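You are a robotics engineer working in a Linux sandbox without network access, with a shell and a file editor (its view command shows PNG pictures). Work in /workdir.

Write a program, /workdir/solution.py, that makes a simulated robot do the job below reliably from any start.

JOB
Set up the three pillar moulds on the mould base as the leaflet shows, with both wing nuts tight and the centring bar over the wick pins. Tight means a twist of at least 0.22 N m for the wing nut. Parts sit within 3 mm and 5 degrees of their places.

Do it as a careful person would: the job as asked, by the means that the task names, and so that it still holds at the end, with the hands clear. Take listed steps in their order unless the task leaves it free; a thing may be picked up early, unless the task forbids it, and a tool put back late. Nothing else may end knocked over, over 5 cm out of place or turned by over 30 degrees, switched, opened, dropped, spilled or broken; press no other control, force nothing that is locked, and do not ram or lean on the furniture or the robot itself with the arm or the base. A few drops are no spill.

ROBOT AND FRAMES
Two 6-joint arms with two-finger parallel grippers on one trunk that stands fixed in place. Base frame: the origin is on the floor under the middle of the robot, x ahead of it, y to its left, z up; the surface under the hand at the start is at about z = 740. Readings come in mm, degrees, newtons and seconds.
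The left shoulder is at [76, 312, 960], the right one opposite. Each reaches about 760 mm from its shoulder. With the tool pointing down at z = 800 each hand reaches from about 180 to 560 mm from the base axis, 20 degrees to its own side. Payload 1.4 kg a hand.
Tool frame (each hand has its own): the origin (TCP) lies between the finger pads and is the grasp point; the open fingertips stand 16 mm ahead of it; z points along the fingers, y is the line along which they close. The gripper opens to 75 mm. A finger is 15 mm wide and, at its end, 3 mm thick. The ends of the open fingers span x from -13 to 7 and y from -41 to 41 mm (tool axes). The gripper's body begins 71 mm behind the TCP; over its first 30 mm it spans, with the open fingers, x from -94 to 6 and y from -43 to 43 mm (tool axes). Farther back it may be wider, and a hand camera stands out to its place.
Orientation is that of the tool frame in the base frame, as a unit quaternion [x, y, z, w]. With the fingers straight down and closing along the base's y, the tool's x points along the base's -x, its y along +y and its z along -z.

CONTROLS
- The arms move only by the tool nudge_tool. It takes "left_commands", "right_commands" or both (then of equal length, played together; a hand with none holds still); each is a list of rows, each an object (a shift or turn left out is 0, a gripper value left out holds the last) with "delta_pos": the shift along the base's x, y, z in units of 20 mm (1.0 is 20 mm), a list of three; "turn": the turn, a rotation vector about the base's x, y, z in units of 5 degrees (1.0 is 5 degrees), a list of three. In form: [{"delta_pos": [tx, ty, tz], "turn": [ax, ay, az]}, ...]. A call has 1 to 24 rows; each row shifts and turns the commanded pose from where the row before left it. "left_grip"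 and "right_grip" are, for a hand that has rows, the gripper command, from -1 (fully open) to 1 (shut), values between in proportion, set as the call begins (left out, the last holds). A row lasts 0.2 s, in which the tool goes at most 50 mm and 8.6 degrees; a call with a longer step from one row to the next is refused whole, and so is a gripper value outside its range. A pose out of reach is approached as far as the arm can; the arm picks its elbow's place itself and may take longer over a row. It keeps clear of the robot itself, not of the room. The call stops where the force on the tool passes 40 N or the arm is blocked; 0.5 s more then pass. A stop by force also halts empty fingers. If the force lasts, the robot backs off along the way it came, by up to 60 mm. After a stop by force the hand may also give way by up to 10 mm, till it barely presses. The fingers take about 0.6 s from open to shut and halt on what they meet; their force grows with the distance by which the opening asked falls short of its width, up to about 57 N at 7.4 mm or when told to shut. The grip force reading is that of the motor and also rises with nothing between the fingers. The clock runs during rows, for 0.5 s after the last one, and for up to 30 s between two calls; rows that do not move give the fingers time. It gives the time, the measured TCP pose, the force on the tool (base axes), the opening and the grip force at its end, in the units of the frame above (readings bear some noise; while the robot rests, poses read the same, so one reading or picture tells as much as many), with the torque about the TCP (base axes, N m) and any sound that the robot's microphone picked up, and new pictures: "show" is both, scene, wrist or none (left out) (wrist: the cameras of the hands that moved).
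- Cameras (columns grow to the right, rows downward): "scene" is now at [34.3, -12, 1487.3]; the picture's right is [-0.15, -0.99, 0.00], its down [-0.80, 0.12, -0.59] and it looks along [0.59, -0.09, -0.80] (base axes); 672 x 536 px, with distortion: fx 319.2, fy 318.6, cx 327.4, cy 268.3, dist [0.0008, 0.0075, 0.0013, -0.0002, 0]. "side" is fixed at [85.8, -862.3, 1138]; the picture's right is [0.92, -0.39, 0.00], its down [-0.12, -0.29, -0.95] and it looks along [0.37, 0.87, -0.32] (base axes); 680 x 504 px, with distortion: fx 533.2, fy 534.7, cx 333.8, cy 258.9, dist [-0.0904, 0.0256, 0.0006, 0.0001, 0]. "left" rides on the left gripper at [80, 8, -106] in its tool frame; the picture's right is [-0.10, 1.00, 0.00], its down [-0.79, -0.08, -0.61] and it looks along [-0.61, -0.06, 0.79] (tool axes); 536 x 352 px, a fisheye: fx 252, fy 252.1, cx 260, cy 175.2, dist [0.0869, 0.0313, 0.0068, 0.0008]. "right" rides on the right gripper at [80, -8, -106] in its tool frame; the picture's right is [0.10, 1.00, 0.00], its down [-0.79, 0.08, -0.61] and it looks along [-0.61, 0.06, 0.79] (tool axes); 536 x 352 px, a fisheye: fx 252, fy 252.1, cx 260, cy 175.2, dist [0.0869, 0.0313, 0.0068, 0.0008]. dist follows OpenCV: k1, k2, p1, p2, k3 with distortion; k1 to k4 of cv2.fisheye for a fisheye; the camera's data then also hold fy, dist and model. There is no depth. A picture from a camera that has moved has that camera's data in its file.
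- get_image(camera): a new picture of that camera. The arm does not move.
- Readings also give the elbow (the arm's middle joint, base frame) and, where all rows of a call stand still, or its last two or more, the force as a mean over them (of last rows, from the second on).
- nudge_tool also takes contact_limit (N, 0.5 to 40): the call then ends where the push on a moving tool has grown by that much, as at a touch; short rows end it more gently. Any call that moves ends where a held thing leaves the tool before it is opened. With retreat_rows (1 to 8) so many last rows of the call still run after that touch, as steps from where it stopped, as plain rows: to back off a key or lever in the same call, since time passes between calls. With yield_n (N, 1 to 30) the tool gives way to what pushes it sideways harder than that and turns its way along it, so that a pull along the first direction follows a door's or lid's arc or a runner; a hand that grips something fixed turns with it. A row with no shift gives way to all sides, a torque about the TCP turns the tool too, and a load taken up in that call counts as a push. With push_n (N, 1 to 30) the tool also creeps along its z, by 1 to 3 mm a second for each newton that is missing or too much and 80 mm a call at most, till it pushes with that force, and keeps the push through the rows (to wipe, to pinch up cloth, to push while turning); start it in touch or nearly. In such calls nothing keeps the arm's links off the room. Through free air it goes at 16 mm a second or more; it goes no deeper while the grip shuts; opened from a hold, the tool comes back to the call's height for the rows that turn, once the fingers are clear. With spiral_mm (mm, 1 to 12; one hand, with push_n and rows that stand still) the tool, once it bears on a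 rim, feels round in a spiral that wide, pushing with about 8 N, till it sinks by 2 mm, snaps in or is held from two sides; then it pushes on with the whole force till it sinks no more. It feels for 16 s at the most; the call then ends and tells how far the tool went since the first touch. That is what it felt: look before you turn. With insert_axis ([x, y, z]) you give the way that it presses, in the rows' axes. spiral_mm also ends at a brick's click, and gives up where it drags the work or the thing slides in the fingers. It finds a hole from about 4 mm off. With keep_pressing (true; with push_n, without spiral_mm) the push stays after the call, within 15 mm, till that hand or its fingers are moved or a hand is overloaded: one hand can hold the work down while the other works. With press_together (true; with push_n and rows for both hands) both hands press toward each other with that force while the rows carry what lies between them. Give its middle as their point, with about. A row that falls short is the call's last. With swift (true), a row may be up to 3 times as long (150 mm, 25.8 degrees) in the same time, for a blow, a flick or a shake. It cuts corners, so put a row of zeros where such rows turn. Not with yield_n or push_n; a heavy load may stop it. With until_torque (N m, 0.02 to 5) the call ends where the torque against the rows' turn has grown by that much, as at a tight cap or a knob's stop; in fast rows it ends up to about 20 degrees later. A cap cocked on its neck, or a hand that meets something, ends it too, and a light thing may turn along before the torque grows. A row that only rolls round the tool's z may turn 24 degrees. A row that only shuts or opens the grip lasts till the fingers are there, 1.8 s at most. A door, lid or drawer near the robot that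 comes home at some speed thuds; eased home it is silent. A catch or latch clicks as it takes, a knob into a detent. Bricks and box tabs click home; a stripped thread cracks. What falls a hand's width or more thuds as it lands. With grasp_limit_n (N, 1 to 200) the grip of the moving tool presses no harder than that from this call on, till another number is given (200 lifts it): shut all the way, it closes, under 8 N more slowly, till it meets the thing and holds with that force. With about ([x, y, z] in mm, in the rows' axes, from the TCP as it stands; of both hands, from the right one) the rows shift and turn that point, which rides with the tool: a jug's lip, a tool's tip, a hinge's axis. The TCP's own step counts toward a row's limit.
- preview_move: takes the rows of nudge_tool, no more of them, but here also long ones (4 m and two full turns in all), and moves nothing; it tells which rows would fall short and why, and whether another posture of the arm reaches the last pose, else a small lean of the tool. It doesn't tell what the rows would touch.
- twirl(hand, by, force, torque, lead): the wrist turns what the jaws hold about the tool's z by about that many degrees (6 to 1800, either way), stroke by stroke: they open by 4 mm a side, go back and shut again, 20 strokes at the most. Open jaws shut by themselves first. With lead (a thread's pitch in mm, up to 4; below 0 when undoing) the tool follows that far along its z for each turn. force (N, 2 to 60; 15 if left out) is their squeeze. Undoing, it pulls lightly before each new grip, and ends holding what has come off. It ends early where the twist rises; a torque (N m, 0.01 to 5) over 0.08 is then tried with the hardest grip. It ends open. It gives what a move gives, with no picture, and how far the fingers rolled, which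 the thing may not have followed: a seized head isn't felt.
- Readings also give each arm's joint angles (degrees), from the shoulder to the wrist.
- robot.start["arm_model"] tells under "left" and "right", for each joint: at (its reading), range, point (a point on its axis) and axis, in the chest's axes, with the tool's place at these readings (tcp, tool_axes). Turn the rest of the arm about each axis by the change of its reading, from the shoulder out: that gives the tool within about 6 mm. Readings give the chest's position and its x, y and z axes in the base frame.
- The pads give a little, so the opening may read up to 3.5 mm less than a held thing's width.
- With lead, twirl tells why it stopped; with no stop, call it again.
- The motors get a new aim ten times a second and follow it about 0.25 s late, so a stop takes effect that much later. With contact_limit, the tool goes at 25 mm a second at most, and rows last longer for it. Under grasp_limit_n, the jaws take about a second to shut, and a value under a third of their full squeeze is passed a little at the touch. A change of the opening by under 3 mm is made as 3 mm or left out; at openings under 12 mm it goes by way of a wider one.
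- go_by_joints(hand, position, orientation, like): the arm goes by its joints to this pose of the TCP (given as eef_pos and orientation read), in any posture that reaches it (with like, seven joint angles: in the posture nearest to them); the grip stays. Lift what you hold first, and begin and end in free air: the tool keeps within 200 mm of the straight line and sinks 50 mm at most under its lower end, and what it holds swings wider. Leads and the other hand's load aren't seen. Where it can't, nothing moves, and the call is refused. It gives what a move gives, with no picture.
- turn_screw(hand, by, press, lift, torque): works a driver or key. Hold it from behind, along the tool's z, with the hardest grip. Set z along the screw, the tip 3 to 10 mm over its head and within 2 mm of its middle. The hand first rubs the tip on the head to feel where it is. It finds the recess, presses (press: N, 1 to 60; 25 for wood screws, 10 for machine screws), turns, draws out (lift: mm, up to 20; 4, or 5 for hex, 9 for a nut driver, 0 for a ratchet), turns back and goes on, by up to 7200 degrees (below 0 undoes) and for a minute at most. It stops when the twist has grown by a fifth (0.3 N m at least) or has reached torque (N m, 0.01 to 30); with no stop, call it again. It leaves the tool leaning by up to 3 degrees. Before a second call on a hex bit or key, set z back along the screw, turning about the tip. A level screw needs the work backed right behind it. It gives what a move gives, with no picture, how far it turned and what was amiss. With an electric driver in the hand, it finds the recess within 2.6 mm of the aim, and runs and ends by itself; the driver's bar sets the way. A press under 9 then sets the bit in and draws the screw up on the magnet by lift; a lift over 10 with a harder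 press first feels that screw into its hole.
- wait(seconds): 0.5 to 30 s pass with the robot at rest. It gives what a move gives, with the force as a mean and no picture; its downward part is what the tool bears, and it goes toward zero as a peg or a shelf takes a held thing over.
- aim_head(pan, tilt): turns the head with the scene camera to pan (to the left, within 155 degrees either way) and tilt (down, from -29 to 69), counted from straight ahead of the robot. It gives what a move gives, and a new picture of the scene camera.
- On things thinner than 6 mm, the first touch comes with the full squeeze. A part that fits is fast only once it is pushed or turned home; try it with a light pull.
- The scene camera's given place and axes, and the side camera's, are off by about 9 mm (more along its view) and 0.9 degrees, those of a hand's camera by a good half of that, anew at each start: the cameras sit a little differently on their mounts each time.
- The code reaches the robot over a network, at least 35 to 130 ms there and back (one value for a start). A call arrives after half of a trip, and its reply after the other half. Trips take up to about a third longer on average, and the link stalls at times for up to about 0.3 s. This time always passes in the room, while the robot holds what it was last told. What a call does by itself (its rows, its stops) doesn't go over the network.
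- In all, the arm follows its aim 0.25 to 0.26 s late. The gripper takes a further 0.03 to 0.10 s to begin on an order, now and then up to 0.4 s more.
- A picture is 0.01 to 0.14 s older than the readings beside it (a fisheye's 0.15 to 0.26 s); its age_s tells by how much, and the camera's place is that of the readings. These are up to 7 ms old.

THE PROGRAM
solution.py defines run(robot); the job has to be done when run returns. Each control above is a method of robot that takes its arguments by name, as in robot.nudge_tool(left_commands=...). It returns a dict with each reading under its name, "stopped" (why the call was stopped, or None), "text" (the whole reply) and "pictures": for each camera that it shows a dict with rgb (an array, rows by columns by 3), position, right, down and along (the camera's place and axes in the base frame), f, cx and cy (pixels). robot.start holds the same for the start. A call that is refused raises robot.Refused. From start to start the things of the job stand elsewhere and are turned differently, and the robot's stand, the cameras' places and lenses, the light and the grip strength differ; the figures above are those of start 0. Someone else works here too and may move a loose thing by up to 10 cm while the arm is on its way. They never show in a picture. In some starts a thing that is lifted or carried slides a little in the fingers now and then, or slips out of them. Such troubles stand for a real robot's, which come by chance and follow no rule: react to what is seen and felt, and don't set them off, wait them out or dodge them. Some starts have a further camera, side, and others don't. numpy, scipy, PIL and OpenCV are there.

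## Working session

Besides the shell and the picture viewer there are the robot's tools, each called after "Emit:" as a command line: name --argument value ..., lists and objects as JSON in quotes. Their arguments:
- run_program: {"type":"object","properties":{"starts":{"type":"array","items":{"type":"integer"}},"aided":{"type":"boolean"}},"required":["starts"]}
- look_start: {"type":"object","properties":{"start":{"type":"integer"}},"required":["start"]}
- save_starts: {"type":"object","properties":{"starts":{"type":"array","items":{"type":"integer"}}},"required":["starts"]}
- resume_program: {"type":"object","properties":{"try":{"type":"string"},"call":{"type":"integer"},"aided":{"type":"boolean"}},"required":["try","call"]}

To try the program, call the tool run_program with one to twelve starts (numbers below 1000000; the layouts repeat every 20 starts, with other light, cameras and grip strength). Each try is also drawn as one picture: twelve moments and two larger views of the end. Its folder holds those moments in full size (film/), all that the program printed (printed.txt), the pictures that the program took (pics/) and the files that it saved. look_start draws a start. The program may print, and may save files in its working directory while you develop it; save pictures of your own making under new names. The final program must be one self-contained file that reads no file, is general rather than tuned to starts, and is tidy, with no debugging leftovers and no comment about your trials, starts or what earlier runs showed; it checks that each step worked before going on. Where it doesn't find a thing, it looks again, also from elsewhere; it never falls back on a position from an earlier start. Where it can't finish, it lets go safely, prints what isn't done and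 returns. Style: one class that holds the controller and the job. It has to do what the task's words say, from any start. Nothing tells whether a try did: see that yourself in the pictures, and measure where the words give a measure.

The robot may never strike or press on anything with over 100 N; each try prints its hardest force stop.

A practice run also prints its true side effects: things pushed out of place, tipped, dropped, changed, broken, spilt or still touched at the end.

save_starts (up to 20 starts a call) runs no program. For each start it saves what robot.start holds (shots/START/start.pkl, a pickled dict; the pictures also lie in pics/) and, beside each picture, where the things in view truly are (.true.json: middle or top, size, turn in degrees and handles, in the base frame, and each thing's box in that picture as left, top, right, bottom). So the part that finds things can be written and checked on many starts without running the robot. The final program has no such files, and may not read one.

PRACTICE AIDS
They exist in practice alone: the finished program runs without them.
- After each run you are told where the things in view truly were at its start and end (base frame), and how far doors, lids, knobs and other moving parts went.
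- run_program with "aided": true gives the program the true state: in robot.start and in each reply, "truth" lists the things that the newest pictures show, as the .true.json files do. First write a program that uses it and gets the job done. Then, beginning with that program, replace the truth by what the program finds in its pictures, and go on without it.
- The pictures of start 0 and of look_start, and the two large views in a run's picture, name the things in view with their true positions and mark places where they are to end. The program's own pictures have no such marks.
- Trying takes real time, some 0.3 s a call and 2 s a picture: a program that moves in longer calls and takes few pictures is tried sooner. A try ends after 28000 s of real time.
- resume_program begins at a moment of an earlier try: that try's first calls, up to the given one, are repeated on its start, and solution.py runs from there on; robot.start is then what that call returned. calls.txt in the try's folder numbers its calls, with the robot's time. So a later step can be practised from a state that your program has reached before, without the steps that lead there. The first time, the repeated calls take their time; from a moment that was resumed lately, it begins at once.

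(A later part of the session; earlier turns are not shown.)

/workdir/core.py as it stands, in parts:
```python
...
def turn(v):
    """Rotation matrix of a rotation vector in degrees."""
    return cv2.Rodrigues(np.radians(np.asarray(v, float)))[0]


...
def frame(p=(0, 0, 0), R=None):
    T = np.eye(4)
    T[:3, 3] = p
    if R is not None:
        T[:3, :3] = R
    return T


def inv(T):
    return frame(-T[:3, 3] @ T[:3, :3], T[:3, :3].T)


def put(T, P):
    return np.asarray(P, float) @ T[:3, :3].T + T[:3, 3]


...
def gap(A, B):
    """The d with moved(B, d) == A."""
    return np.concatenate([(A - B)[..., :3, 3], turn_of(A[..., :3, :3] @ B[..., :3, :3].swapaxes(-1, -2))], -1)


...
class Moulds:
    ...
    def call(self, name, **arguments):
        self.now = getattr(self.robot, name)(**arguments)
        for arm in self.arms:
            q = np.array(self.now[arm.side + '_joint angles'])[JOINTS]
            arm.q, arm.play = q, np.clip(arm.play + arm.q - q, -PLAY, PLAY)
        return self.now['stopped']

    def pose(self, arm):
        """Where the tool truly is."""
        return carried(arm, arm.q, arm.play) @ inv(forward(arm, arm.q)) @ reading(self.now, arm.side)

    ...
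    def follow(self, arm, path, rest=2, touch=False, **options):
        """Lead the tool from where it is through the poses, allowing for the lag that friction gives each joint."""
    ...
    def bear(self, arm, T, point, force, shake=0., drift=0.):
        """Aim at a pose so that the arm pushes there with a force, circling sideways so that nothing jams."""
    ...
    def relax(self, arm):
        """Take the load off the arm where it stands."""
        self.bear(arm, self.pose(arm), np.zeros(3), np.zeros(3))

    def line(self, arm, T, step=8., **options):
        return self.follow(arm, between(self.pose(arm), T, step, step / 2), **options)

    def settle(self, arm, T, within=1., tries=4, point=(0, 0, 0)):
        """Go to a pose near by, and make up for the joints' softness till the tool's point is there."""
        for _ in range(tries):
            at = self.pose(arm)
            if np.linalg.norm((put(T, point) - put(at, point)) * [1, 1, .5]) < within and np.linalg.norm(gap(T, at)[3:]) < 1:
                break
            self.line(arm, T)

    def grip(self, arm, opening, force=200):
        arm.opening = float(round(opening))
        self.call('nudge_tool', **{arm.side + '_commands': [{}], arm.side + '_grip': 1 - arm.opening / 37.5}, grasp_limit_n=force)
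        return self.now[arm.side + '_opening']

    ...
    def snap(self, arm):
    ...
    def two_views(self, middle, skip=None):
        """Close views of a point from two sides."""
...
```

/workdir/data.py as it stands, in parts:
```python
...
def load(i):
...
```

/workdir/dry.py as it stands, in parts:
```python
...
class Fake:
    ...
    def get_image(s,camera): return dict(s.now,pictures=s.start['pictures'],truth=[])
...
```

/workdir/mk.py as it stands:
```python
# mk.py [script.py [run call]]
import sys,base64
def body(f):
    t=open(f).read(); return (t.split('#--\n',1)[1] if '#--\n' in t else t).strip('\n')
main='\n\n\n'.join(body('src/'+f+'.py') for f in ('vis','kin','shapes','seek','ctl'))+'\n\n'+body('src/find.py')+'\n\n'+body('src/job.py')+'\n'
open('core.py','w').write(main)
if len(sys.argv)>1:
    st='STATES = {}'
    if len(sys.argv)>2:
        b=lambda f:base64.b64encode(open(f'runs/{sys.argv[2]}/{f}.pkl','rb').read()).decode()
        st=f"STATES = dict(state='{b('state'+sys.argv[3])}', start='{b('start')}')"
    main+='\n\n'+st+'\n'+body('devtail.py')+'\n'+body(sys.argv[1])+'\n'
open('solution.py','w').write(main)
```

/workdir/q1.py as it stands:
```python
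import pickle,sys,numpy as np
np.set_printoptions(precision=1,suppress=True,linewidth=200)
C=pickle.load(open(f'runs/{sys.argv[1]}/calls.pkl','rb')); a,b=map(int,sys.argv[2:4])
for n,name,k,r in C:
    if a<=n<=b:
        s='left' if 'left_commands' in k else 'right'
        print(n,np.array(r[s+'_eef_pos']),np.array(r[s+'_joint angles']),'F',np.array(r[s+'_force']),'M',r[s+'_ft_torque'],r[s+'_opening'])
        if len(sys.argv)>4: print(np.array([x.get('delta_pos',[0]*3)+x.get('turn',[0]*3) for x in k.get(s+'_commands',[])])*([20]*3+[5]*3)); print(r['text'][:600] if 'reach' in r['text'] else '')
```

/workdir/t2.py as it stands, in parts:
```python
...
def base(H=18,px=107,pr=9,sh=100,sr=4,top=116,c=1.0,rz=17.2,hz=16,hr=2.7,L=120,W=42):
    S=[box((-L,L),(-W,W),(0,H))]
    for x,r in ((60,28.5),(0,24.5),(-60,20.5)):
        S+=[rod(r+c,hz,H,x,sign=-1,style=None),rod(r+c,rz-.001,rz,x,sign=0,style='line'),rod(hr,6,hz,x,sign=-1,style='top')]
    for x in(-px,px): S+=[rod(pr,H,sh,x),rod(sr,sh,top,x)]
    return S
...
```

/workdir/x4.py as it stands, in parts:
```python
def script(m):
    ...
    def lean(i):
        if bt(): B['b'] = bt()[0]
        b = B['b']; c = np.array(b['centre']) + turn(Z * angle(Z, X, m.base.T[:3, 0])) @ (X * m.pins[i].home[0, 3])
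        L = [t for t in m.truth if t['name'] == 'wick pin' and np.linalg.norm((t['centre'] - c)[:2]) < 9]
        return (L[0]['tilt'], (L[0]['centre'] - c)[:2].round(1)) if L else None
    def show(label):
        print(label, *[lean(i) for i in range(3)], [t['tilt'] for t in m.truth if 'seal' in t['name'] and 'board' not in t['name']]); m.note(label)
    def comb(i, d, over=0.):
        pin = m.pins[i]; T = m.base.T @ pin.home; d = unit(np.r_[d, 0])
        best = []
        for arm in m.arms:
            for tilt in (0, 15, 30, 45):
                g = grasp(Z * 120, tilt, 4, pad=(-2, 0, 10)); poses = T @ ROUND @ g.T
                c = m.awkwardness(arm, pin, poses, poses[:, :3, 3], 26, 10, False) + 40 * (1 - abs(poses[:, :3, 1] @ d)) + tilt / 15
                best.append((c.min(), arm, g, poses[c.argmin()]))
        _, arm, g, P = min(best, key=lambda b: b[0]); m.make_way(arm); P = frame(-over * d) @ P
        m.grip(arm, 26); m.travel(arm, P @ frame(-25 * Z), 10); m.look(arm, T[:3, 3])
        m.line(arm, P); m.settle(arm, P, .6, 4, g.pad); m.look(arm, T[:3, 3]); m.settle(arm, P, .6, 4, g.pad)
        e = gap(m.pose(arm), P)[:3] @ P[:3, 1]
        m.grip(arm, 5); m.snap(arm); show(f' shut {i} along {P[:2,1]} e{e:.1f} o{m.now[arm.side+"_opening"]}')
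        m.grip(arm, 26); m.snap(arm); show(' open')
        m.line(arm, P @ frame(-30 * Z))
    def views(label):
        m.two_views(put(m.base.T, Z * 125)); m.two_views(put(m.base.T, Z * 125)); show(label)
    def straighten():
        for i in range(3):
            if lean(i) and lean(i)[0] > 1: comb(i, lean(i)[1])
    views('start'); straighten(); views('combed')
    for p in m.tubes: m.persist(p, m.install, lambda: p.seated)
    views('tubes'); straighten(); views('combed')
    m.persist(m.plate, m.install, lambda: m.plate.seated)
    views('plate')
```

Emit:
resume_program --try "032_start3" --call 361 --aided true

```text
start 3: the program ran to its end; ended at 1440 s after 454 calls; force stops 0; side effects: none; picture: runs/033_start3/film.png
truly, at the start (base frame, mm): mould base middle [484.0, -177.0, 798.0], turned 148.0 degrees; small seal middle [423.0, 101.0, 755.0], turned -7.0 degrees; wick pin middle [607.0, 179.0, 814.0], turned -86.0 degrees; small mould tube middle [481.0, 79.0, 789.0], turned -6.0 degrees; medium seal middle [478.0, 5.0, 755.0], turned -159.0 degrees; wick pin middle [612.0, 109.0, 814.0], turned -86.0 degrees; medium mould tube middle [553.0, 270.0, 761.0], turned -3.0 degrees; large seal middle [387.0, 195.0, 755.0], turned -50.0 degrees; wick pin middle [616.0, 40.0, 814.0], turned -86.0 degrees; large mould tube middle [571.0, 123.0, 789.0], turned 7.0 degrees; clamp plate middle [510.0, -471.0, 761.0], turned 0.0 degrees; centring bar middle [516.0, -635.0, 746.0], turned 30.0 degrees; wing nut middle [396.0, -319.0, 746.0], turned -158.0 degrees; wing nut middle [456.0, -396.0, 755.0], turned 33.0 degrees; black bag middle [240.0, 716.0, 949.0], its own corners [[108.0, 520.0, 948.0], [371.0, 520.0, 951.0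], [371.0, 920.0, 948.0], [108.0, 920.0, 948.0]], 100% lying open; candle pack middle [-40.0, 610.0, 989.0], turned 1.0 degrees
truly, at the end (base frame, mm): mould base middle [484.0, -177.0, 798.0], turned 148.0 degrees; small seal middle [536.0, -208.0, 765.0], turned -33.0 degrees; wick pin middle [534.0, -206.0, 808.0], turned -131.0 degrees; small mould tube middle [535.0, -208.0, 803.0], turned -2.0 degrees; medium seal middle [484.0, -177.0, 765.0], turned 179.0 degrees; wick pin middle [484.0, -177.0, 808.0], turned -69.0 degrees; medium mould tube middle [484.0, -177.0, 803.0], turned -147.0 degrees; large seal middle [433.0, -146.0, 765.0], turned -35.0 degrees; wick pin middle [431.0, -146.0, 808.0], turned 166.0 degrees; large mould tube middle [433.0, -146.0, 803.0], turned -48.0 degrees; clamp plate middle [484.0, -178.0, 846.0], turned 148.0 degrees; centring bar middle [516.0, -635.0, 746.0], turned 30.0 degrees; wing nut middle [396.0, -319.0, 746.0], turned -158.0 degrees; wing nut middle [456.0, -396.0, 755.0], turned 33.0 degrees; clamp board middle [510.0, -445.0, 749.0], turned -90.0 degrees; candle pack middle [-40.0, 609.0, 973.0], turned -1.0 degrees
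start (4, array([-2.6,  1. ])) (3, array([-1.,  2.])) (4, array([-0.4,  3. ])) [3, 0, 0]
 shut 0 along [-1.   0.3] e0.1 o5.8 (2, array([0.4, 1. ])) (3, array([-1.,  2.])) (4, array([-0.4,  3. ])) [3, 0, 0]
 open (2, array([0.4, 1. ])) (3, array([-1.,  2.])) (4, array([-0.4,  3. ])) [3, 0, 0]
 shut 1 along [-0.5  0.9] e-0.2 o5.4 (2, array([0.4, 1. ])) (0, array([0., 0.])) (4, array([-0.4,  3. ])) [3, 2, 0]
 open (2, array([0.4, 1. ])) (3, array([-1.,  2.])) (4, array([-0.4,  3. ])) [3, 0, 0]
 shut 2 along [-0.2  1. ] e1.0 o5.0 (2, array([0.4, 1. ])) (3, array([-1.,  2.])) (1, array([-0.4, -0. ])) [3, 0, 0]
 open (2, array([0.4, 1. ])) (3, array([-1.,  2.])) (4, array([-0.4,  3. ])) [3, 0, 0]
combed (2, array([0.4, 1. ])) (3, array([-1.,  2.])) (4, array([-0.4,  3. ])) [3, 0, 0]
tubes (3, array([-0.6,  2. ])) (2, array([-1.,  1.])) (4, array([-0.4,  3. ])) [0, 0, 0]
 shut 0 along [-0.2  1. ] e-0.6 o4.3 (2, array([-1.6,  0. ])) (2, array([-1.,  1.])) (4, array([-0.4,  3. ])) [0, 0, 0]
 open (2, array([-1.6,  0. ])) (2, array([-1.,  1.])) (4, array([-0.4,  3. ])) [0, 0, 0]
 shut 1 along [-0.7  0.7] e0.4 o4.3 (2, array([-1.6,  0. ])) (0, array([0., 0.])) (4, array([-0.4,  3. ])) [0, 0, 0]
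 open (2, array([-1.6,  0. ])) (0, array([0., 0.])) (4, array([-0.4,  3. ])) [0, 0, 0]
 shut 2 along [-0.2  1. ] e-0.5 o5.0 (2, array([-1.6,  0. ])) (0, array([0., 0.])) (0, array([ 0.6, -1. ])) [0, 0, 0]
 open (2, array([-1.6,  0. ])) (0, array([0., 0.])) (4, array([-1.4,  2. ])) [0, 0, 0]
combed (2, array([-1.6,  0. ])) (0, array([0., 0.])) (4, array([-1.4,  2. ])) [0, 0, 0]
clamp plate: it is not where it was
clamp plate: it is not where it was
clamp plate: it is not where it was
clamp plate: it is not where it was
clamp plate: it is not where it was
clamp plate: it is not where it was
clamp plate: it is not where it was
plate (2, array([-1.6,  0. ])) (0, array([0., 0.])) (4, array([-1.4,  2. ])) [0, 0, 0]
calls 815 real 958
```

```bash
cd /workdir; awk '/MARK small tube/{f=1} f' runs/033_start3/log.txt | grep "plate" | cut -c1-190 | sed -n '1,16p;$p'; awk '/MARK small tube/{f=1} f' runs/032_start3/log.txt | grep "plate" | cut -c1-190 | sed -n '1,12p'
```

```text
   fit#242 clamp plate pic[717, 719] score 0.69 seen 1566 d [-0.3  0.1 -1.4  1.5  0.3 -0.1]
   fit#243 clamp plate pic[717, 719] score 0.69 seen 1566 d [-0.3  0.1 -1.3  1.5  0.3 -0.1]
   fit#244 clamp plate pic[717, 719] score 0.69 seen 1566 d [-0.2 -0.   0.3 -1.5 -0.1 -0.1]
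   fit#245 clamp plate pic[717, 719] score 0.69 seen 1566 d [-0.2 -0.   0.3 -1.5 -0.1 -0.1]
   fit#246 clamp plate pic[717, 719] score 0.68 seen 1595 d [ 0.1 -0.3 -0.6  1.   0.3 -0. ]
>> INSPECT clamp plate ([525.0, -468.0, 760.0], 0, 1) ([510.0, -471.0, 761.0], 0.0, 0)
>> PLAN clamp plate right cost 6.1 final True grasp 31 [ 524.6 -467.6  757.4] [ 496.5 -173.3  842.8] tilts 23 24 0
   fit#252 clamp plate pic[722] score 0.12 seen 891 d [ -4.9 -11.1   1.   -0.2   0.1  -2.2]
   fit#253 clamp plate pic[722] score 0.09 seen 960 d [-0.8 -0.7  0.5 -0.1  0.1 -1.1]
>> SETBACK clamp plate it is not where it was call 722
   fit#258 clamp plate pic[724, 726] score 0.69 seen 1617 d [ 0.   0.3 -1.5  1.5  0.4  0.1]
   fit#259 clamp plate pic[724, 726] score 0.69 seen 1617 d [ 0.1  0.3 -1.5  1.5  0.4  0.1]
   fit#260 clamp plate pic[724, 726] score 0.69 seen 1617 d [ 0.1  0.3 -0.9  0.5  0.   0.1]
   fit#261 clamp plate pic[724, 726] score 0.69 seen 1617 d [ 0.1  0.3 -0.9  0.5  0.   0.1]
   fit#262 clamp plate pic[724, 726] score 0.69 seen 1624 d [ 0.1 -0.3 -0.7  1.   0.3 -0.1]
>> INSPECT clamp plate ([525.0, -468.0, 760.0], 0, 1) ([510.0, -471.0, 761.0], 0.0, 0)
>> plate
   fit#921 clamp plate pic[539, 541] score 0.69 seen 1632 d [-0.3 -0.1 -1.4  1.6  0.2 -0. ]
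   fit#922 clamp plate pic[539, 541] score 0.69 seen 1632 d [-0.2 -0.1 -1.5  1.6  0.2 -0.1]
   fit#923 clamp plate pic[539, 541] score 0.69 seen 1632 d [-0.2 -0.2  0.2 -1.4 -0.2 -0. ]
   fit#924 clamp plate pic[539, 541] score 0.69 seen 1632 d [-0.2 -0.2  0.2 -1.3 -0.2 -0. ]
   fit#925 clamp plate pic[539, 541] score 0.68 seen 1656 d [ 0.1 -0.4 -0.7  1.1  0.2 -0.1]
>> INSPECT clamp plate ([525.0, -468.0, 760.0], 0, 1) ([510.0, -471.0, 761.0], 0.0, 0)
>> PLAN clamp plate right cost 6.2 final True grasp 31 [ 524.6 -467.8  757.3] [ 496.5 -173.3  842.8] tilts 23 24 0
   fit#931 clamp plate pic[544] score 0.40 seen 1077 d [-9.6 10.1 -2.5  1.5 -0.7  2.8]
   fit#932 clamp plate pic[544] score 0.12 seen 1029 d [-1.4  1.9  1.   0.1  0.7 -1.1]
>> SETBACK clamp plate the fingers did not close on it call 552
   fit#937 clamp plate pic[554, 556] score 0.64 seen 1752 d [ 5.5 -5.6 -0.6 -0.5  0.4 -2.4]
   fit#938 clamp plate pic[554, 556] score 0.56 seen 1759 d [ 5.1 -5.5 -0.5 -0.8  0.2 -2.3]
```

```bash
cd /workdir; cat fv.py; awk '/MARK small tube/{f=1} f' runs/033_start3/log.txt | grep -n "pic\[71[79]\]\|pic\[722\]\|^72[0-2]" | cut -c1-150
```

```text
# fv.py run cols size fitindex... [w=whole picture] : overlays of logged fits (green = fitted, yellow = prior)
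import sys,glob,re,os; sys.path.insert(0,'src'); from dev import *
import importlib.util
def load_run(run, src=None):
    spec=importlib.util.spec_from_file_location('S',src or f'runs/{run}/solution.py'); S=importlib.util.module_from_spec(spec); spec.loader.exec_module(S)
    F=pickle.load(open(f'runs/{run}/fits.pkl','rb')); st=pickle.load(open(f'runs/{run}/start.pkl','rb'))
    calls=[int(l.split()[0]) for l in open(f'runs/{run}/calls.txt') if l.strip().endswith('get_image') or 'get_image' in l]
    fs=sorted((f for f in glob.glob(f'runs/{run}/pics/*.png') if not os.path.basename(f).startswith('000') and 'scene' not in f and 'side' not in f),key=lambda f:int(os.path.basename(f).split('_')[0]))
    files=dict(zip(calls[::-1],fs[::-1]))
    if os.path.exists(f'runs/{run}/picnums.pkl'): files=dict(zip(pickle.load(open(f'runs/{run}/picnums.pkl','rb'))[::-1],fs[::-1]))
    for p in st['pictures'].values(): p['rgb']=np.full((352,536,3),100,np.uint8)
    m=S.Moulds(Bag(start=st)); S.Dev.me=m
    def view(n,side,T):
        v=S.make_view({**st['pictures'][side],'rgb':cv2.imread(files[n])[...,::-1].copy()}); v.T=T; return v
    return S,m,F,view
if __name__=='__main__':
    S,m,F,view=load_run(sys.argv[1]); shape=lambda n:next(t.shape for t in m.things if t.name==n); ims=[]
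    for a in sys.argv[4:]:
        f=F[int(a.rstrip('wpn'))]
        for j,(n,side,T) in enumerate(f['views']):
            v=view(n,side,T); v.free=np.unpackbits(f['free'][j]).reshape(v.free.shape) if 'free' in f else v.free; ot=[(shape(k),at) for k,at in f['others'] if k!='?']
            it=[(shape(f['name']),f['T'],ot)]+([(shape(f['name']),f['T0'],ot)] if 'p' in a else [])
            if 'n' in a:
                uv=outline(v,*it[0]).uv; ims.append(draw(v,[],crop=[*((uv.min(0)+uv.max(0))/2),max(np.ptp(uv,axis=0))/2+12],size=int(sys.argv[3]),text=a))
            else: ims.append(draw(v,it,crop=None if 'w' in a else True,size=int(sys.argv[3]),s=int(sys.argv[3])/536,text=f"{a} {f['score']:.2f}"))
    grid(ims,int(sys.argv[2]))
83:   fit#238 clamp board pic[717] score 0.74 seen 854 d [ 2.1 -1.3  0.2  0.1  0.2  0. ]
84:   fit#239 clamp board pic[717] score 0.74 seen 854 d [ 2.1 -1.3  0.2  0.1  0.1  0.1]
86:   fit#240 clamp board pic[719] score 0.68 seen 788 d [ 3.6 -1.3  0.1  0.1 -0.2  0.1]
87:   fit#241 clamp board pic[719] score 0.69 seen 783 d [ 3.6 -1.3  0.1  0.1 -0.1  0.1]
98:720 1285.2 nudge r n1 {'right_grip': -0.040000000000000036, 'grasp_limit_n': 200} [ 515.9 -429.1  824.1] F[-0.8 -1.1  0.5] o39.2 
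99:721 1286.9 nudge r n5  [ 536.9 -438.9  799. ] F[ 8.2 -1.1 -0.1] o39.2 
100:   fit#250 clamp board pic[722] score 0.19 seen 876 d [-6.9  0.1  8.2 -0.4  0.3 -0.1]
101:   fit#251 clamp board pic[722] score 0.15 seen 774 d [-0.5  2.2  1.9  0.  -0.1  0.1]
102:   fit#252 clamp plate pic[722] score 0.12 seen 891 d [ -4.9 -11.1   1.   -0.2   0.1  -2.2]
103:   fit#253 clamp plate pic[722] score 0.09 seen 960 d [-0.8 -0.7  0.5 -0.1  0.1 -1.1]
```

```bash
cd /workdir; python fv.py 033_start3 2 640 251w 253w; python q1.py 033_start3 718 723; grep -n "def grid" -A6 dev.py | head
```

```text
718 [ 515.6 -428.5  824.4] [-10.   57.5   0.   55.2  71.2 120.6  83.6] F [-0.9  0.3 -1. ] M [0.03, -0.01, -0.01] 25.9
720 [ 515.9 -429.1  824.1] [-10.1  57.4   0.   55.4  70.9 120.6  83.6] F [-0.8 -1.1  0.5] M [0.0, 0.04, -0.01] 39.2
721 [ 536.9 -438.9  799. ] [-13.2  71.6   0.   32.6  79.3 113.   74.5] F [ 8.2 -1.1 -0.1] M [-0.05, 0.02, -0.01] 39.2
723 [ 490.7 -455.2  832.6] [-20.   50.    0.   66.   56.2  89.4  -0.3] F [-2.7  1.5 -1.3] M [-0.01, 0.01, -0.07] 39.2
11:def grid(ims,cols,out='v/a.png'):
12-    h=max(i.shape[0] for i in ims);w=max(i.shape[1] for i in ims)
13-    W=np.zeros((h*((len(ims)+cols-1)//cols),w*cols,3),np.uint8)
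14-    for k,i in enumerate(ims): W[(k//cols)*h:(k//cols)*h+i.shape[0],(k%cols)*w:(k%cols)*w+i.shape[1]]=i
15-    cv2.imwrite(out,W[...,::-1])
16-def draw(v,items,s=1,crop=None,text='',flip=None,size=None):
17-    """items: (shape,T,others)"""
```

View /workdir/v/a.png

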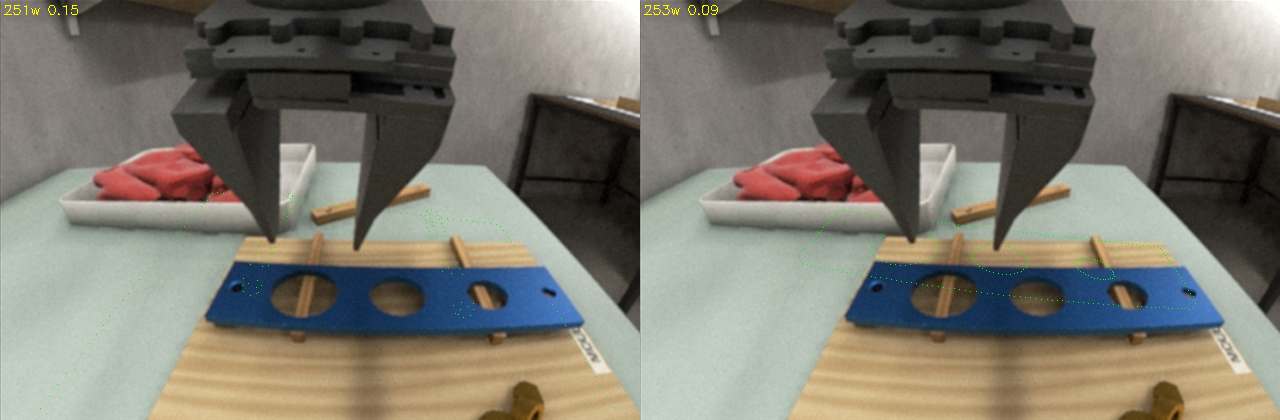

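```bash
cd /workdir; python - <<'E'
import pickle,glob,os,json,numpy as np
from core import *
np.set_printoptions(precision=1,suppress=True,linewidth=200)
for run in ('033_start3','032_start13','032_start4'):
    d='runs/'+run; S=pickle.load(open(d+'/snaps.pkl','rb')); st=pickle.load(open(d+'/start.pkl','rb'))
    fs=sorted((f for f in glob.glob(d+'/pics/*.json') if not os.path.basename(f).startswith('000') and 'scene' not in f and 'side' not in f and 'true' not in f),key=lambda f:int(os.path.basename(f).split('_')[0]))
    E=[]
    for s,f in zip(S[::-1],fs[::-1]):
        j=json.load(open(f)); T=frame(j['position'],np.array([j['right'],j['down'],j['along']]).T); M=inv(s['read'])@T
        E.append((s['n'],s['side'],M))
    for side in('left','right'):
        Ms=[(n,M) for n,sd,M in E if sd==side]; M0=np.median([M for n,M in Ms],0)
        e=np.array([[n,np.linalg.norm((M-M0)[:3,3]),np.degrees(np.linalg.norm((M-M0)[:3,:3])/1.41)] for n,M in Ms])
        print(run,side,len(e),np.percentile(e[:,1],[50,90,99]),e[e[:,1]>1].tolist().__repr__()[:10],[(int(a),round(b,1),round(c,1)) for a,b,c in e[e[:,1]>1].tolist()][:12])
E
python q1.py 033_start3 721 721 v; cat runs/033_start3/pics/$(ls runs/033_start3/pics | grep json | grep -v true | sort -n | tail -1)
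```

```text
033_start3 left 13 [0.3 0.4 0.6] [] []
033_start3 right 94 [0.5 1.2 6.8] [[771.0, 1 [(771, 1.2, 0.1), (766, 3.4, 0.5), (764, 10.4, 2.1), (761, 1.2, 0.1), (757, 1.2, 0.1), (754, 1.0, 0.0), (750, 3.0, 0.9), (747, 1.1, 0.1), (740, 1.1, 0.1), (736, 6.5, 1.1), (733, 1.1, 0.1), (719, 1.3, 0.1)]
032_start13 left 95 [0.3 0.5 0.7] [] []
032_start13 right 122 [0.5 1.1 1.4] [[1146.0,  [(1146, 1.2, 0.1), (769, 1.1, 0.2), (685, 1.4, 0.0), (681, 1.1, 0.0), (638, 1.0, 0.2), (581, 1.1, 0.1), (578, 1.1, 0.1), (192, 1.3, 0.2), (190, 1.1, 0.1), (66, 1.4, 0.0), (62, 1.4, 0.1), (58, 1.2, 0.1)]
032_start4 left 74 [0.3 0.4 0.7] [[342.0, 1 [(342, 1.0, 0.1)]
032_start4 right 90 [0.7 1.1 1.4] [[673.0, 1 [(673, 1.0, 0.1), (657, 1.1, 0.1), (636, 1.1, 0.2), (624, 1.1, 0.2), (570, 1.3, 0.2), (552, 1.3, 0.1), (534, 1.0, 0.2), (87, 1.1, 0.1), (60, 1.0, 0.1), (54, 1.2, 0.1), (52, 1.2, 0.1), (50, 1.1, 0.1)]
721 [ 536.9 -438.9  799. ] [-13.2  71.6   0.   32.6  79.3 113.   74.5] F [ 8.2 -1.1 -0.1] M [-0.05, 0.02, -0.01] 39.2
[[14.7 -6.8 -6.8  4.6  0.1  2.1]
 [11.4 -6.6 -6.7  4.  -0.2  2.5]
 [ 0.   0.   0.   0.   0.   0. ]
 [ 0.   0.   0.   0.   0.   0. ]
 [ 0.   0.   0.   0.   0.   0. ]]

{"position": [472.4, -266.9, 1099.5], "right": [-0.9129, -0.3812, -0.1462], "down": [-0.3937, 0.7273, 0.5622], "along": [-0.108, 0.5707, -0.814], "f": 252.0, "cx": 260.0, "cy": 175.2, "fy": 252.1, "dist": [0.0869, 0.0313, 0.0068, 0.0008], "model": "fisheye", "age_s": 0.185}
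```

```bash
cd /workdir; for n in 728 735 742 749 756 763 770; do python q1.py 033_start3 $n $n; done; python q1.py 032_start3 543 548;  python - <<'E'
import pickle,glob,numpy as np
np.set_printoptions(precision=0,suppress=True,linewidth=200)
R=[]
for f in glob.glob('/workdir/runs/03*/calls.pkl'):
    C=pickle.load(open(f,'rb')); P=set(pickle.load(open(f.replace('calls','picnums'),'rb')))
    for n,name,k,r in C:
        if n+1 in P and name=='nudge_tool':
            s='left' if 'left_commands' in k else 'right'
            if len(k[s+'_commands'])>4 and r[s+'_opening']>8 and r[s+'_gripper_force']<3: R.append([np.linalg.norm(r[s+'_force']),*np.array(r[s+'_joint angles'])[[0,1,3,4,5,6]]])
R=np.array(R); print(len(R)); 
for lo,hi in((0,30),(30,36),(36,42),(42,50),(50,70),(70,100),(100,180)):
    s=(R[:,3]>=lo)&(R[:,3]<hi); print(lo,hi,s.sum(),np.percentile(R[s,0],[50,90,100]) if s.any() else '')
print(R[np.argsort(-R[:,0])[:22]])
E
```

```text
728 [ 539.8 -440.7  800.1] [-13.   71.5   0.   32.7  78.7 114.3  74.5] F [ 8.5 -1.7 -1.2] M [-0.02, 0.02, -0.04] 39.2
735 [ 532.7 -439.6  794.9] [-13.2  72.1   0.   32.6  79.9 113.7  74.5] F [ 9.5 -1.8 -0.6] M [-0.02, 0.06, 0.03] 39.2
742 [ 540.7 -441.4  805.7] [-13.3  69.9   0.   34.3  77.6 113.4  74.4] F [ 7.1 -1.   0. ] M [0.01, 0.02, 0.02] 39.2
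749 [ 534.4 -439.5  799.3] [-13.2  70.9   0.   34.   79.  113.4  74.6] F [ 8.1 -1.9 -0.6] M [0.01, 0.06, 0.02] 39.2
756 [ 541.1 -442.1  804.5] [-13.4  69.6   0.   35.2  76.8 113.2  74.1] F [ 7.3 -0.7 -0.1] M [-0.05, 0.07, -0.02] 39.2
763 [ 533.8 -438.4  795.5] [-13.2  71.9   0.   32.8  79.6 113.2  74.5] F [ 8.4 -0.9 -0.8] M [-0.01, 0.07, 0.0] 39.2
770 [ 540.  -443.4  813.5] [-12.9  65.7   0.   41.   73.7 115.2  75.2] F [-1.  -0.2  0.1] M [0.02, 0.01, 0.0] 39.2
543 [ 540.3 -440.4  805.5] [-13.3  69.2   0.   35.7  76.8 113.   74.2] F [ 7.7 -0.8  0.4] M [-0.03, 0.03, 0.0] 39.2
545 [ 524.4 -438.6  793.7] [-14.1  59.5   0.   57.1  62.1 111.2  70.7] F [-7.8  0.9  0. ] M [-0.02, -0.03, -0.01] 39.2
546 [ 532.3 -444.9  778. ] [-14.7  63.7   0.   52.6  62.4 110.9  70. ] F [-2.7  0.5  0.8] M [-0.05, 0.0, -0.02] 39.2
547 [ 531.4 -444.9  777.7] [-14.7  64.    0.   52.1  62.8 110.7  69.6] F [-1.1  1.9  6.5] M [-0.03, 0.07, -0.07] 39.2
548 [ 530.3 -445.   777.2] [-14.7  63.2   0.   53.7  61.7 110.7  69.4] F [ 0.7  2.3 10.3] M [0.03, 0.15, -0.08] 39.2
1138
0 30 0 
30 36 15 [ 7.  9. 10.]
36 42 18 [3. 4. 9.]
42 50 32 [3. 4. 9.]
50 70 213 [2. 3. 7.]
70 100 438 [2. 3. 6.]
100 180 422 [1. 2. 4.]
[[  10.  -13.   72.   33.   80.  114.   74.]
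 [   9.   29.   57.   37.   71.   60.   25.]
 [   9.   76.   56.   45.   64.  132.  -60.]
 [   9.  -13.   72.   33.   79.  114.   74.]
 [   8.  -13.   72.   33.   80.  113.   74.]
 [   8.  -13.   71.   34.   79.  113.   75.]
 [   8.  -13.   72.   33.   79.  113.   74.]
 [   8.  -13.   69.   36.   77.  113.   74.]
 [   7.   51.   59.   34.   76.  103.  -74.]
 [   7.  -13.   70.   35.   77.  113.   74.]
 [   7.  -13.   70.   34.   78.  113.   74.]
 [   7.   27.   41.   63.   57.   47. -110.]
 [   6.   25.   56.   80.  -78.  135.  -46.]
 [   5.   57.   31.   74.   59.   89.  -86.]
 [   5.   39.   56.   38.   70.   90.   -0.]
 [   5.   61.   22.  100.   35.  109.  -99.]
 [   5.   42.   49.   43.   70.   87.   81.]
 [   5.   22.   20.   87.   70.   90.  108.]
 [   4.   60.   44.   55.   81.  119.   90.]
 [   4.   70.   45.   60.   67.  117.  -24.]
 [   4.   53.   38.   73.   59.  118.  -24.]
 [   4.   37.   56.   99.  -77.  158.  -23.]]
```

```bash
cd /workdir; grep MARK runs/033_start3/log.txt; python - <<'E'
s=open('/workdir/x4.py').read()
s=s[:s.index("    views('start')")].replace("def comb(i, d, over=0.):","def comb(i, d, over=0., how='comb'):").replace("""        m.grip(arm, 5); m.snap(arm);""","""        if how != 'comb':
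            m.grip(arm, 0, 200); m.snap(arm); show(f' held {how}'); P0 = m.pose(arm); c = put(P0, g.pad)
            about = lambda a: frame(c) @ frame(R=turn(Z * a)) @ frame(-c) @ P0
            if how == 'twist':
                m.follow(arm, np.array([about(a) for a in (4, 8, 12, 16, 12, 8, 4, 0, -4, -8, -12, -16, -12, -8, -4, 0)]), touch=True); m.snap(arm); show(' twisted')
            if how == 'lift':
                for f in (3, 6, 9):
                    m.bear(arm, P0, g.pad, f * Z); m.snap(arm); print('  pull', f, m.now[arm.side + '_force'], gap(m.pose(arm), P0)[:3], [t['centre'][2] for t in m.truth if 'small' in t['name'] or t['name'] == 'wick pin'])
                for f in (3, 7, 11):
                    m.bear(arm, P0, g.pad, -f * Z); m.snap(arm); print('  push', f, m.now[arm.side + '_force'], gap(m.pose(arm), P0)[:3], [t['centre'][2] for t in m.truth if 'small' in t['name'] or t['name'] == 'wick pin'])
            m.relax(arm); m.settle(arm, P0, .6, 3, g.pad)
        else: m.grip(arm, 5)
        m.snap(arm);""").replace(""" o{m.now[arm.side+"_opening"]}')""",""" o{m.now[arm.side+"_opening"]} F{m.now[arm.side+"_force"]}')""")
s+='''    for _ in range(8):
        m.call('wait', seconds=.5); print(m.now['time'], m.now['right_eef_pos'], m.now['right_joint angles'], m.now['right_force'])
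    r = m.robot.get_image(camera='right'); print([k for k in r][:40])
    m.line(m.right, frame(40 * Z - 40 * X) @ m.pose(m.right))
    m.two_views(put(m.base.T, Z * 125)); show('begin')
    for over, how in (3, 'comb'), (6, 'comb'), (0, 'twist'), (0, 'lift'):
        i = max(range(3), key=lambda i: (lean(i) or [0])[0])
        comb(i, lean(i)[1], over, how)
    views('end')
'''
open('/workdir/x5.py','w').write(s)
E
python mk.py x5.py 033_start3 $(grep "MARK small tube" runs/033_start3/log.txt | awk '{print $6}')
```

```text
== MARK large tube call 468 t 895.6
== MARK medium tube call 530 t 1004.7
== MARK small tube call 651 t 1192.2
== MARK clamp plate call 807 t 1425.7
```

Emit:
resume_program --try "033_start3" --call 721 --aided true

```text
start 3: the program ran to its end; ended at 1420 s after 113 calls; force stops 0; side effects: none; picture: runs/034_start3/film.png
truly, at the start (base frame, mm): mould base middle [484.0, -177.0, 798.0], turned 148.0 degrees; small seal middle [423.0, 101.0, 755.0], turned -7.0 degrees; wick pin middle [607.0, 179.0, 814.0], turned -86.0 degrees; small mould tube middle [481.0, 79.0, 789.0], turned -6.0 degrees; medium seal middle [478.0, 5.0, 755.0], turned -159.0 degrees; wick pin middle [612.0, 109.0, 814.0], turned -86.0 degrees; medium mould tube middle [553.0, 270.0, 761.0], turned -3.0 degrees; large seal middle [387.0, 195.0, 755.0], turned -50.0 degrees; wick pin middle [616.0, 40.0, 814.0], turned -86.0 degrees; large mould tube middle [571.0, 123.0, 789.0], turned 7.0 degrees; clamp plate middle [510.0, -471.0, 761.0], turned 0.0 degrees; centring bar middle [516.0, -635.0, 746.0], turned 30.0 degrees; wing nut middle [396.0, -319.0, 746.0], turned -158.0 degrees; wing nut middle [456.0, -396.0, 755.0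], turned 33.0 degrees; black bag middle [240.0, 716.0, 949.0], its own corners [[108.0, 520.0, 948.0], [371.0, 520.0, 951.0], [371.0, 920.0, 948.0], [108.0, 920.0, 948.0]], 100% lying open; candle pack middle [-40.0, 610.0, 989.0], turned 1.0 degrees
truly, at the end (base frame, mm): mould base middle [484.0, -177.0, 798.0], turned 148.0 degrees; small seal middle [536.0, -208.0, 765.0], turned -33.0 degrees; wick pin middle [536.0, -208.0, 808.0], turned -131.0 degrees; small mould tube middle [536.0, -208.0, 803.0], turned 0.0 degrees; medium seal middle [485.0, -177.0, 765.0], turned -180.0 degrees; wick pin middle [484.0, -178.0, 808.0], turned -68.0 degrees; medium mould tube middle [477.0, -179.0, 807.0], turned -144.0 degrees; large seal middle [433.0, -146.0, 765.0], turned -35.0 degrees; wick pin middle [433.0, -144.0, 808.0], turned 163.0 degrees; large mould tube middle [433.0, -146.0, 803.0], turned -47.0 degrees; clamp plate middle [510.0, -471.0, 761.0], turned 0.0 degrees; centring bar middle [516.0, -635.0, 746.0], turned 30.0 degrees; wing nut middle [396.0, -319.0, 746.0], turned -158.0 degrees; wing nut middle [456.0, -396.0, 755.0], turned 33.0 degrees; seal board middle [521.0, 104.0, 755.0], turned -86.0 degrees; clamp board middle [510.0, -445.0, 749.0], turned -90.0 degrees
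2.2] [-13.3, 69.9, 0.0, 32.9, 78.6, 113.0, 74.4] [4.0, 0.4, 1.2]
1290.6 [542.7, -440.7, 812.1] [-13.3, 69.9, 0.0, 32.9, 78.6, 113.0, 74.4] [3.6, -0.6, 1.2]
1291.7 [542.7, -440.7, 812.1] [-13.3, 69.9, 0.0, 32.9, 78.6, 113.0, 74.4] [3.1, -0.5, 0.9]
1292.9 [542.6, -440.7, 812.0] [-13.3, 69.9, 0.0, 32.9, 78.6, 113.0, 74.4] [3.3, -1.1, 0.8]
1294.0 [542.6, -440.7, 811.9] [-13.3, 69.9, 0.0, 32.9, 78.6, 113.0, 74.4] [2.1, -0.5, 0.4]
1295.1 [542.5, -440.7, 811.8] [-13.3, 69.9, 0.0, 32.9, 78.6, 113.0, 74.4] [3.8, -0.6, 0.0]
1296.2 [542.4, -440.7, 811.8] [-13.3, 69.9, 0.0, 33.0, 78.6, 113.0, 74.4] [3.1, -0.8, 1.3]
['stopped', 'text', 'taken', 'truth', 'pictures']
begin (2, array([-1.6,  0. ])) (1, array([ 0., -1.])) (1, array([ 0.6, -0. ])) [0, 0, 0]
 shut 0 along [ 1. -0.] e-0.3 o5.0 F[0.2, -0.1, -0.3] (2, array([2.4, 0. ])) (1, array([ 0., -1.])) (1, array([ 0.6, -0. ])) [0, 0, 0]
 open (2, array([2.4, 0. ])) (1, array([ 0., -1.])) (1, array([ 0.6, -0. ])) [0, 0, 0]
 shut 0 along [ 1. -0.] e-1.3 o5.8 F[-0.9, -0.4, -0.2] (3, array([-2.6,  0. ])) (1, array([ 0., -1.])) (1, array([ 0.6, -0. ])) [0, 0, 0]
 open (3, array([-2.6,  0. ])) (1, array([ 0., -1.])) (1, array([ 0.6, -0. ])) [0, 0, 0]
 held twist (0, array([0.4, 0. ])) (1, array([ 0., -1.])) (1, array([ 0.6, -0. ])) [0, 0, 0]
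 twisted (0, array([0.4, 0. ])) (1, array([ 0., -1.])) (1, array([ 0.6, -0. ])) [0, 0, 0]
 shut 0 along [ 1. -0.] e-0.2 o2.5 F[-1.4, -0.3, 0.0] (0, array([0.4, 0. ])) (1, array([ 0., -1.])) (1, array([ 0.6, -0. ])) [0, 0, 0]
 open (2, array([-1.6,  0. ])) (1, array([ 0., -1.])) (1, array([ 0.6, -0. ])) [0, 0, 0]
 held lift (0, array([0.4, 0. ])) (1, array([ 0., -1.])) (1, array([ 0.6, -0. ])) [0, 0, 0]
  pull 3 [4.7, 1.2, -0.2] [0.3 0.  3.1] [765.0, 808.0, 803.0, 808.0, 811.0]
  pull 6 [-0.7, -0.6, -0.7] [-0.4  0.7  9.6] [765.0, 808.0, 803.0, 808.0, 817.0]
  pull 9 [-4.5, -0.3, -2.0] [ 0.3  1.5 17.6] [765.0, 808.0, 803.0, 808.0, 825.0]
  push 3 [0.3, 0.1, 11.2] [-0.2 -0.5 16.7] [765.0, 808.0, 803.0, 808.0, 825.0]
  push 7 [-0.3, 0.3, 6.7] [ 0.1 -1.5 -0.5] [765.0, 808.0, 803.0, 808.0, 808.0]
  push 11 [0.2, -0.1, 10.7] [ 0.1 -1.7 -0.5] [765.0, 808.0, 803.0, 808.0, 808.0]
 shut 0 along [ 1. -0.] e-0.3 o2.5 F[0.0, -0.2, 0.0] (0, array([0.4, 0. ])) (1, array([ 0., -1.])) (1, array([ 0.6, -0. ])) [0, 0, 0]
 open (3, array([0.4, 2. ])) (1, array([ 0., -1.])) (1, array([ 0.6, -0. ])) [0, 0, 0]
end (3, array([0.4, 2. ])) (1, array([ 0., -1.])) (1, array([ 0.6, -0. ])) [0, 0, 0]
calls 764 real 165
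```

```bash
cd /workdir; cat > acc.py <<'E'
import sys,re,pickle,glob,numpy as np
from types import SimpleNamespace as Bag
np.set_printoptions(precision=1,suppress=True,linewidth=200)
for run in sys.argv[1:]:
    L=open(f'runs/{run}/log.txt').read().split('\n'); st=pickle.load(open(sorted(glob.glob(f'runs/{run}/state*.pkl'))[0],'rb')); B=st['things'][0]['T']
    b=next(t for s in pickle.load(open(f'runs/{run}/snaps.pkl','rb')) for t in s['truth'] or [] if t['name']=='mould base')
    off=np.r_[B[:2,3]-b['centre'][:2],B[2,3]-740]; out={}; name=None; first=False
    for l in L:
        if l.startswith('>> PLAN'): name=' '.join(l.split()[2:4]) if 'True' in l else None; last=None
        if l.startswith('>> HOLD') and name:
            m=re.findall(r'\(\[([^\]]*)\]',l)
            if len(m)==2: last=(np.array(eval(m[0]))-off-eval(m[1]))@B[:3,:3]
        if l.startswith(('>> PUSH','>> THREAD')) and name:
            o=out.setdefault(name+str(len(out)) if last is not None or not out else list(out)[-1],[last,0]); o[1]+=1; last=None
    print(run,' | '.join(f"{k[0]}{k.split()[1][:2]} {v[0]} x{v[1]}" for k,v in out.items()))
E
python acc.py 032_start13 032_start3 032_start4 032_start8; awk '/MARK wing nut call 1076/{f=1} f' runs/032_start13/log.txt | grep "pic\[12\(11\|15\)\]" | cut -c1-150
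```

```text
032_start13 lse [-0.2 -1.1 -1.8] x1 | mse [-0.4  1.1 -1.8] x1 | sse [-0.9  2.  -0.8] x1 | lwi [ 0.3 -1.9  0.2] x1 | mwi [6.3 1.7 5.2] x1 | swi [3.5 2.4 7.2] x1 | ltu [-1.3  0.6 -1.8] x1 | ltu [-1.3  0.6 -0.8] x1 | ltu [-1.3  0.6 -1.8] x1 | ltu [-1.3  0.6 -0.8] x1 | ltu [-1.3  0.6 -0.8] x1 | mtu [ 2.7  1.9 -1.8] x1 | mtu [ 1.5 -0.  -1.8] x1 | stu [-2.1  0.1 -0.8] x1 | cpl [ 0.6 -0.6 -1.8] x1 | wnu [-1.3  0.6 -2.8] x1 | wnu [-0.2 -1.1 -2.8] x1 | cba [-3.  -0.4  1.2] x1 | cba [-2.1  0.1  6.2] x1 | cba [-2.1  0.1  6.2] x1 | cba [-2.1  0.1  4.2] x1
032_start3 lse [ 1.9 -0.3 -2. ] x1 | mse [ 0.9  1.4 -2. ] x1 | sse [0.9 1.4 0. ] x1 | lwi [-2.5 -0.7  2. ] x2 | mwi [-4.8 -0.8 -1. ] x1 | swi [-5.3  0.   2. ] x1 | ltu [ 1.9 -0.3 -2. ] x1 | mtu [ 1.4  0.6 -3. ] x1 | stu [ 0.9  1.4 -1. ] x1 | stu [ 1.8  1.9 -1. ] x1 | stu [ 1.8  1.9 -1. ] x1 | cpl [ 0.2 -1.3 -3. ] x1 | wnu [ 0.4 -3.6 -3. ] x1 | wnu [0.  0.9 0. ] x1
032_start4 lse [-0.1  1.2 -1.7] x1 | mse [ 0.8 -0.8 -3.7] x1 | sse [-1.4 -0.3 -1.7] x1 | lwi [ 1.2 -5.  -1.7] x1 | mwi [ 1.2 -5.   0.3] x1 | swi [ 0.2 -9.4  2.3] x1 | ltu [-0.6 -0.9 -2.7] x1 | mtu [ 0.  -0.2 -0.7] x1 | stu [-1.4 -0.3 -1.7] x1 | cpl [ 0.8 -0.8 -2.7] x1 | wnu [-1.2 -1.7 -1.7] x1
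032_start8 lse [ 0.8 -2.  -0.7] x1 | mse [-0.2 -1.  -1.7] x1 | sse [-0.3 -0.  -1.7] x1 | lwi [-4.3  0.8 -0.7] x1 | mwi [-5.3  0.8 -1.7] x1 | swi [-5.2 -2.2 -0.7] x1 | ltu [ 0.8 -2.  -0.7] x1 | mtu [ 1.7  0.  -1.7] x1 | stu [-1.3  1.9 -1.7] x1 | cpl [-0.2 -1.  -1.7] x1
   fit#1344 base pic[1211] score 0.88 seen 583 d [-1.4  2.9 -2.9 -0.   1.  -0.1]
   fit#1345 base pic[1211] score 0.88 seen 583 d [-1.4  2.9 -2.9 -0.   1.  -0.1]
   fit#1346 centring bar pic[1211] score 0.71 seen 374 d [-0.3  0.3 -1.1 -0.3  0.1 -0.7]
   fit#1347 centring bar pic[1211] score 0.70 seen 374 d [-0.3  0.3 -1.1 -0.3  0.1 -0.7]
   fit#1348 centring bar pic[1211] score 0.50 seen 383 d [ 1.5  0.2 -1.7 -0.2 -0.4 -0.7]
   fit#1349 base pic[1215] score 0.89 seen 597 d [ 0.3  1.4 -2.1 -0.6  0.2 -0.2]
   fit#1350 base pic[1215] score 0.89 seen 597 d [ 0.3  1.4 -2.1 -0.6  0.2 -0.2]
   fit#1351 centring bar pic[1215] score 0.72 seen 365 d [-0.1  0.2 -1.4 -0.3  0.2 -0.7]
   fit#1352 centring bar pic[1215] score 0.72 seen 365 d [-0.1  0.2 -1.4 -0.3  0.2 -0.7]
   fit#1353 centring bar pic[1215] score 0.48 seen 382 d [ 2.7  0.2 -1.9 -0.4 -1.  -0.6]
```

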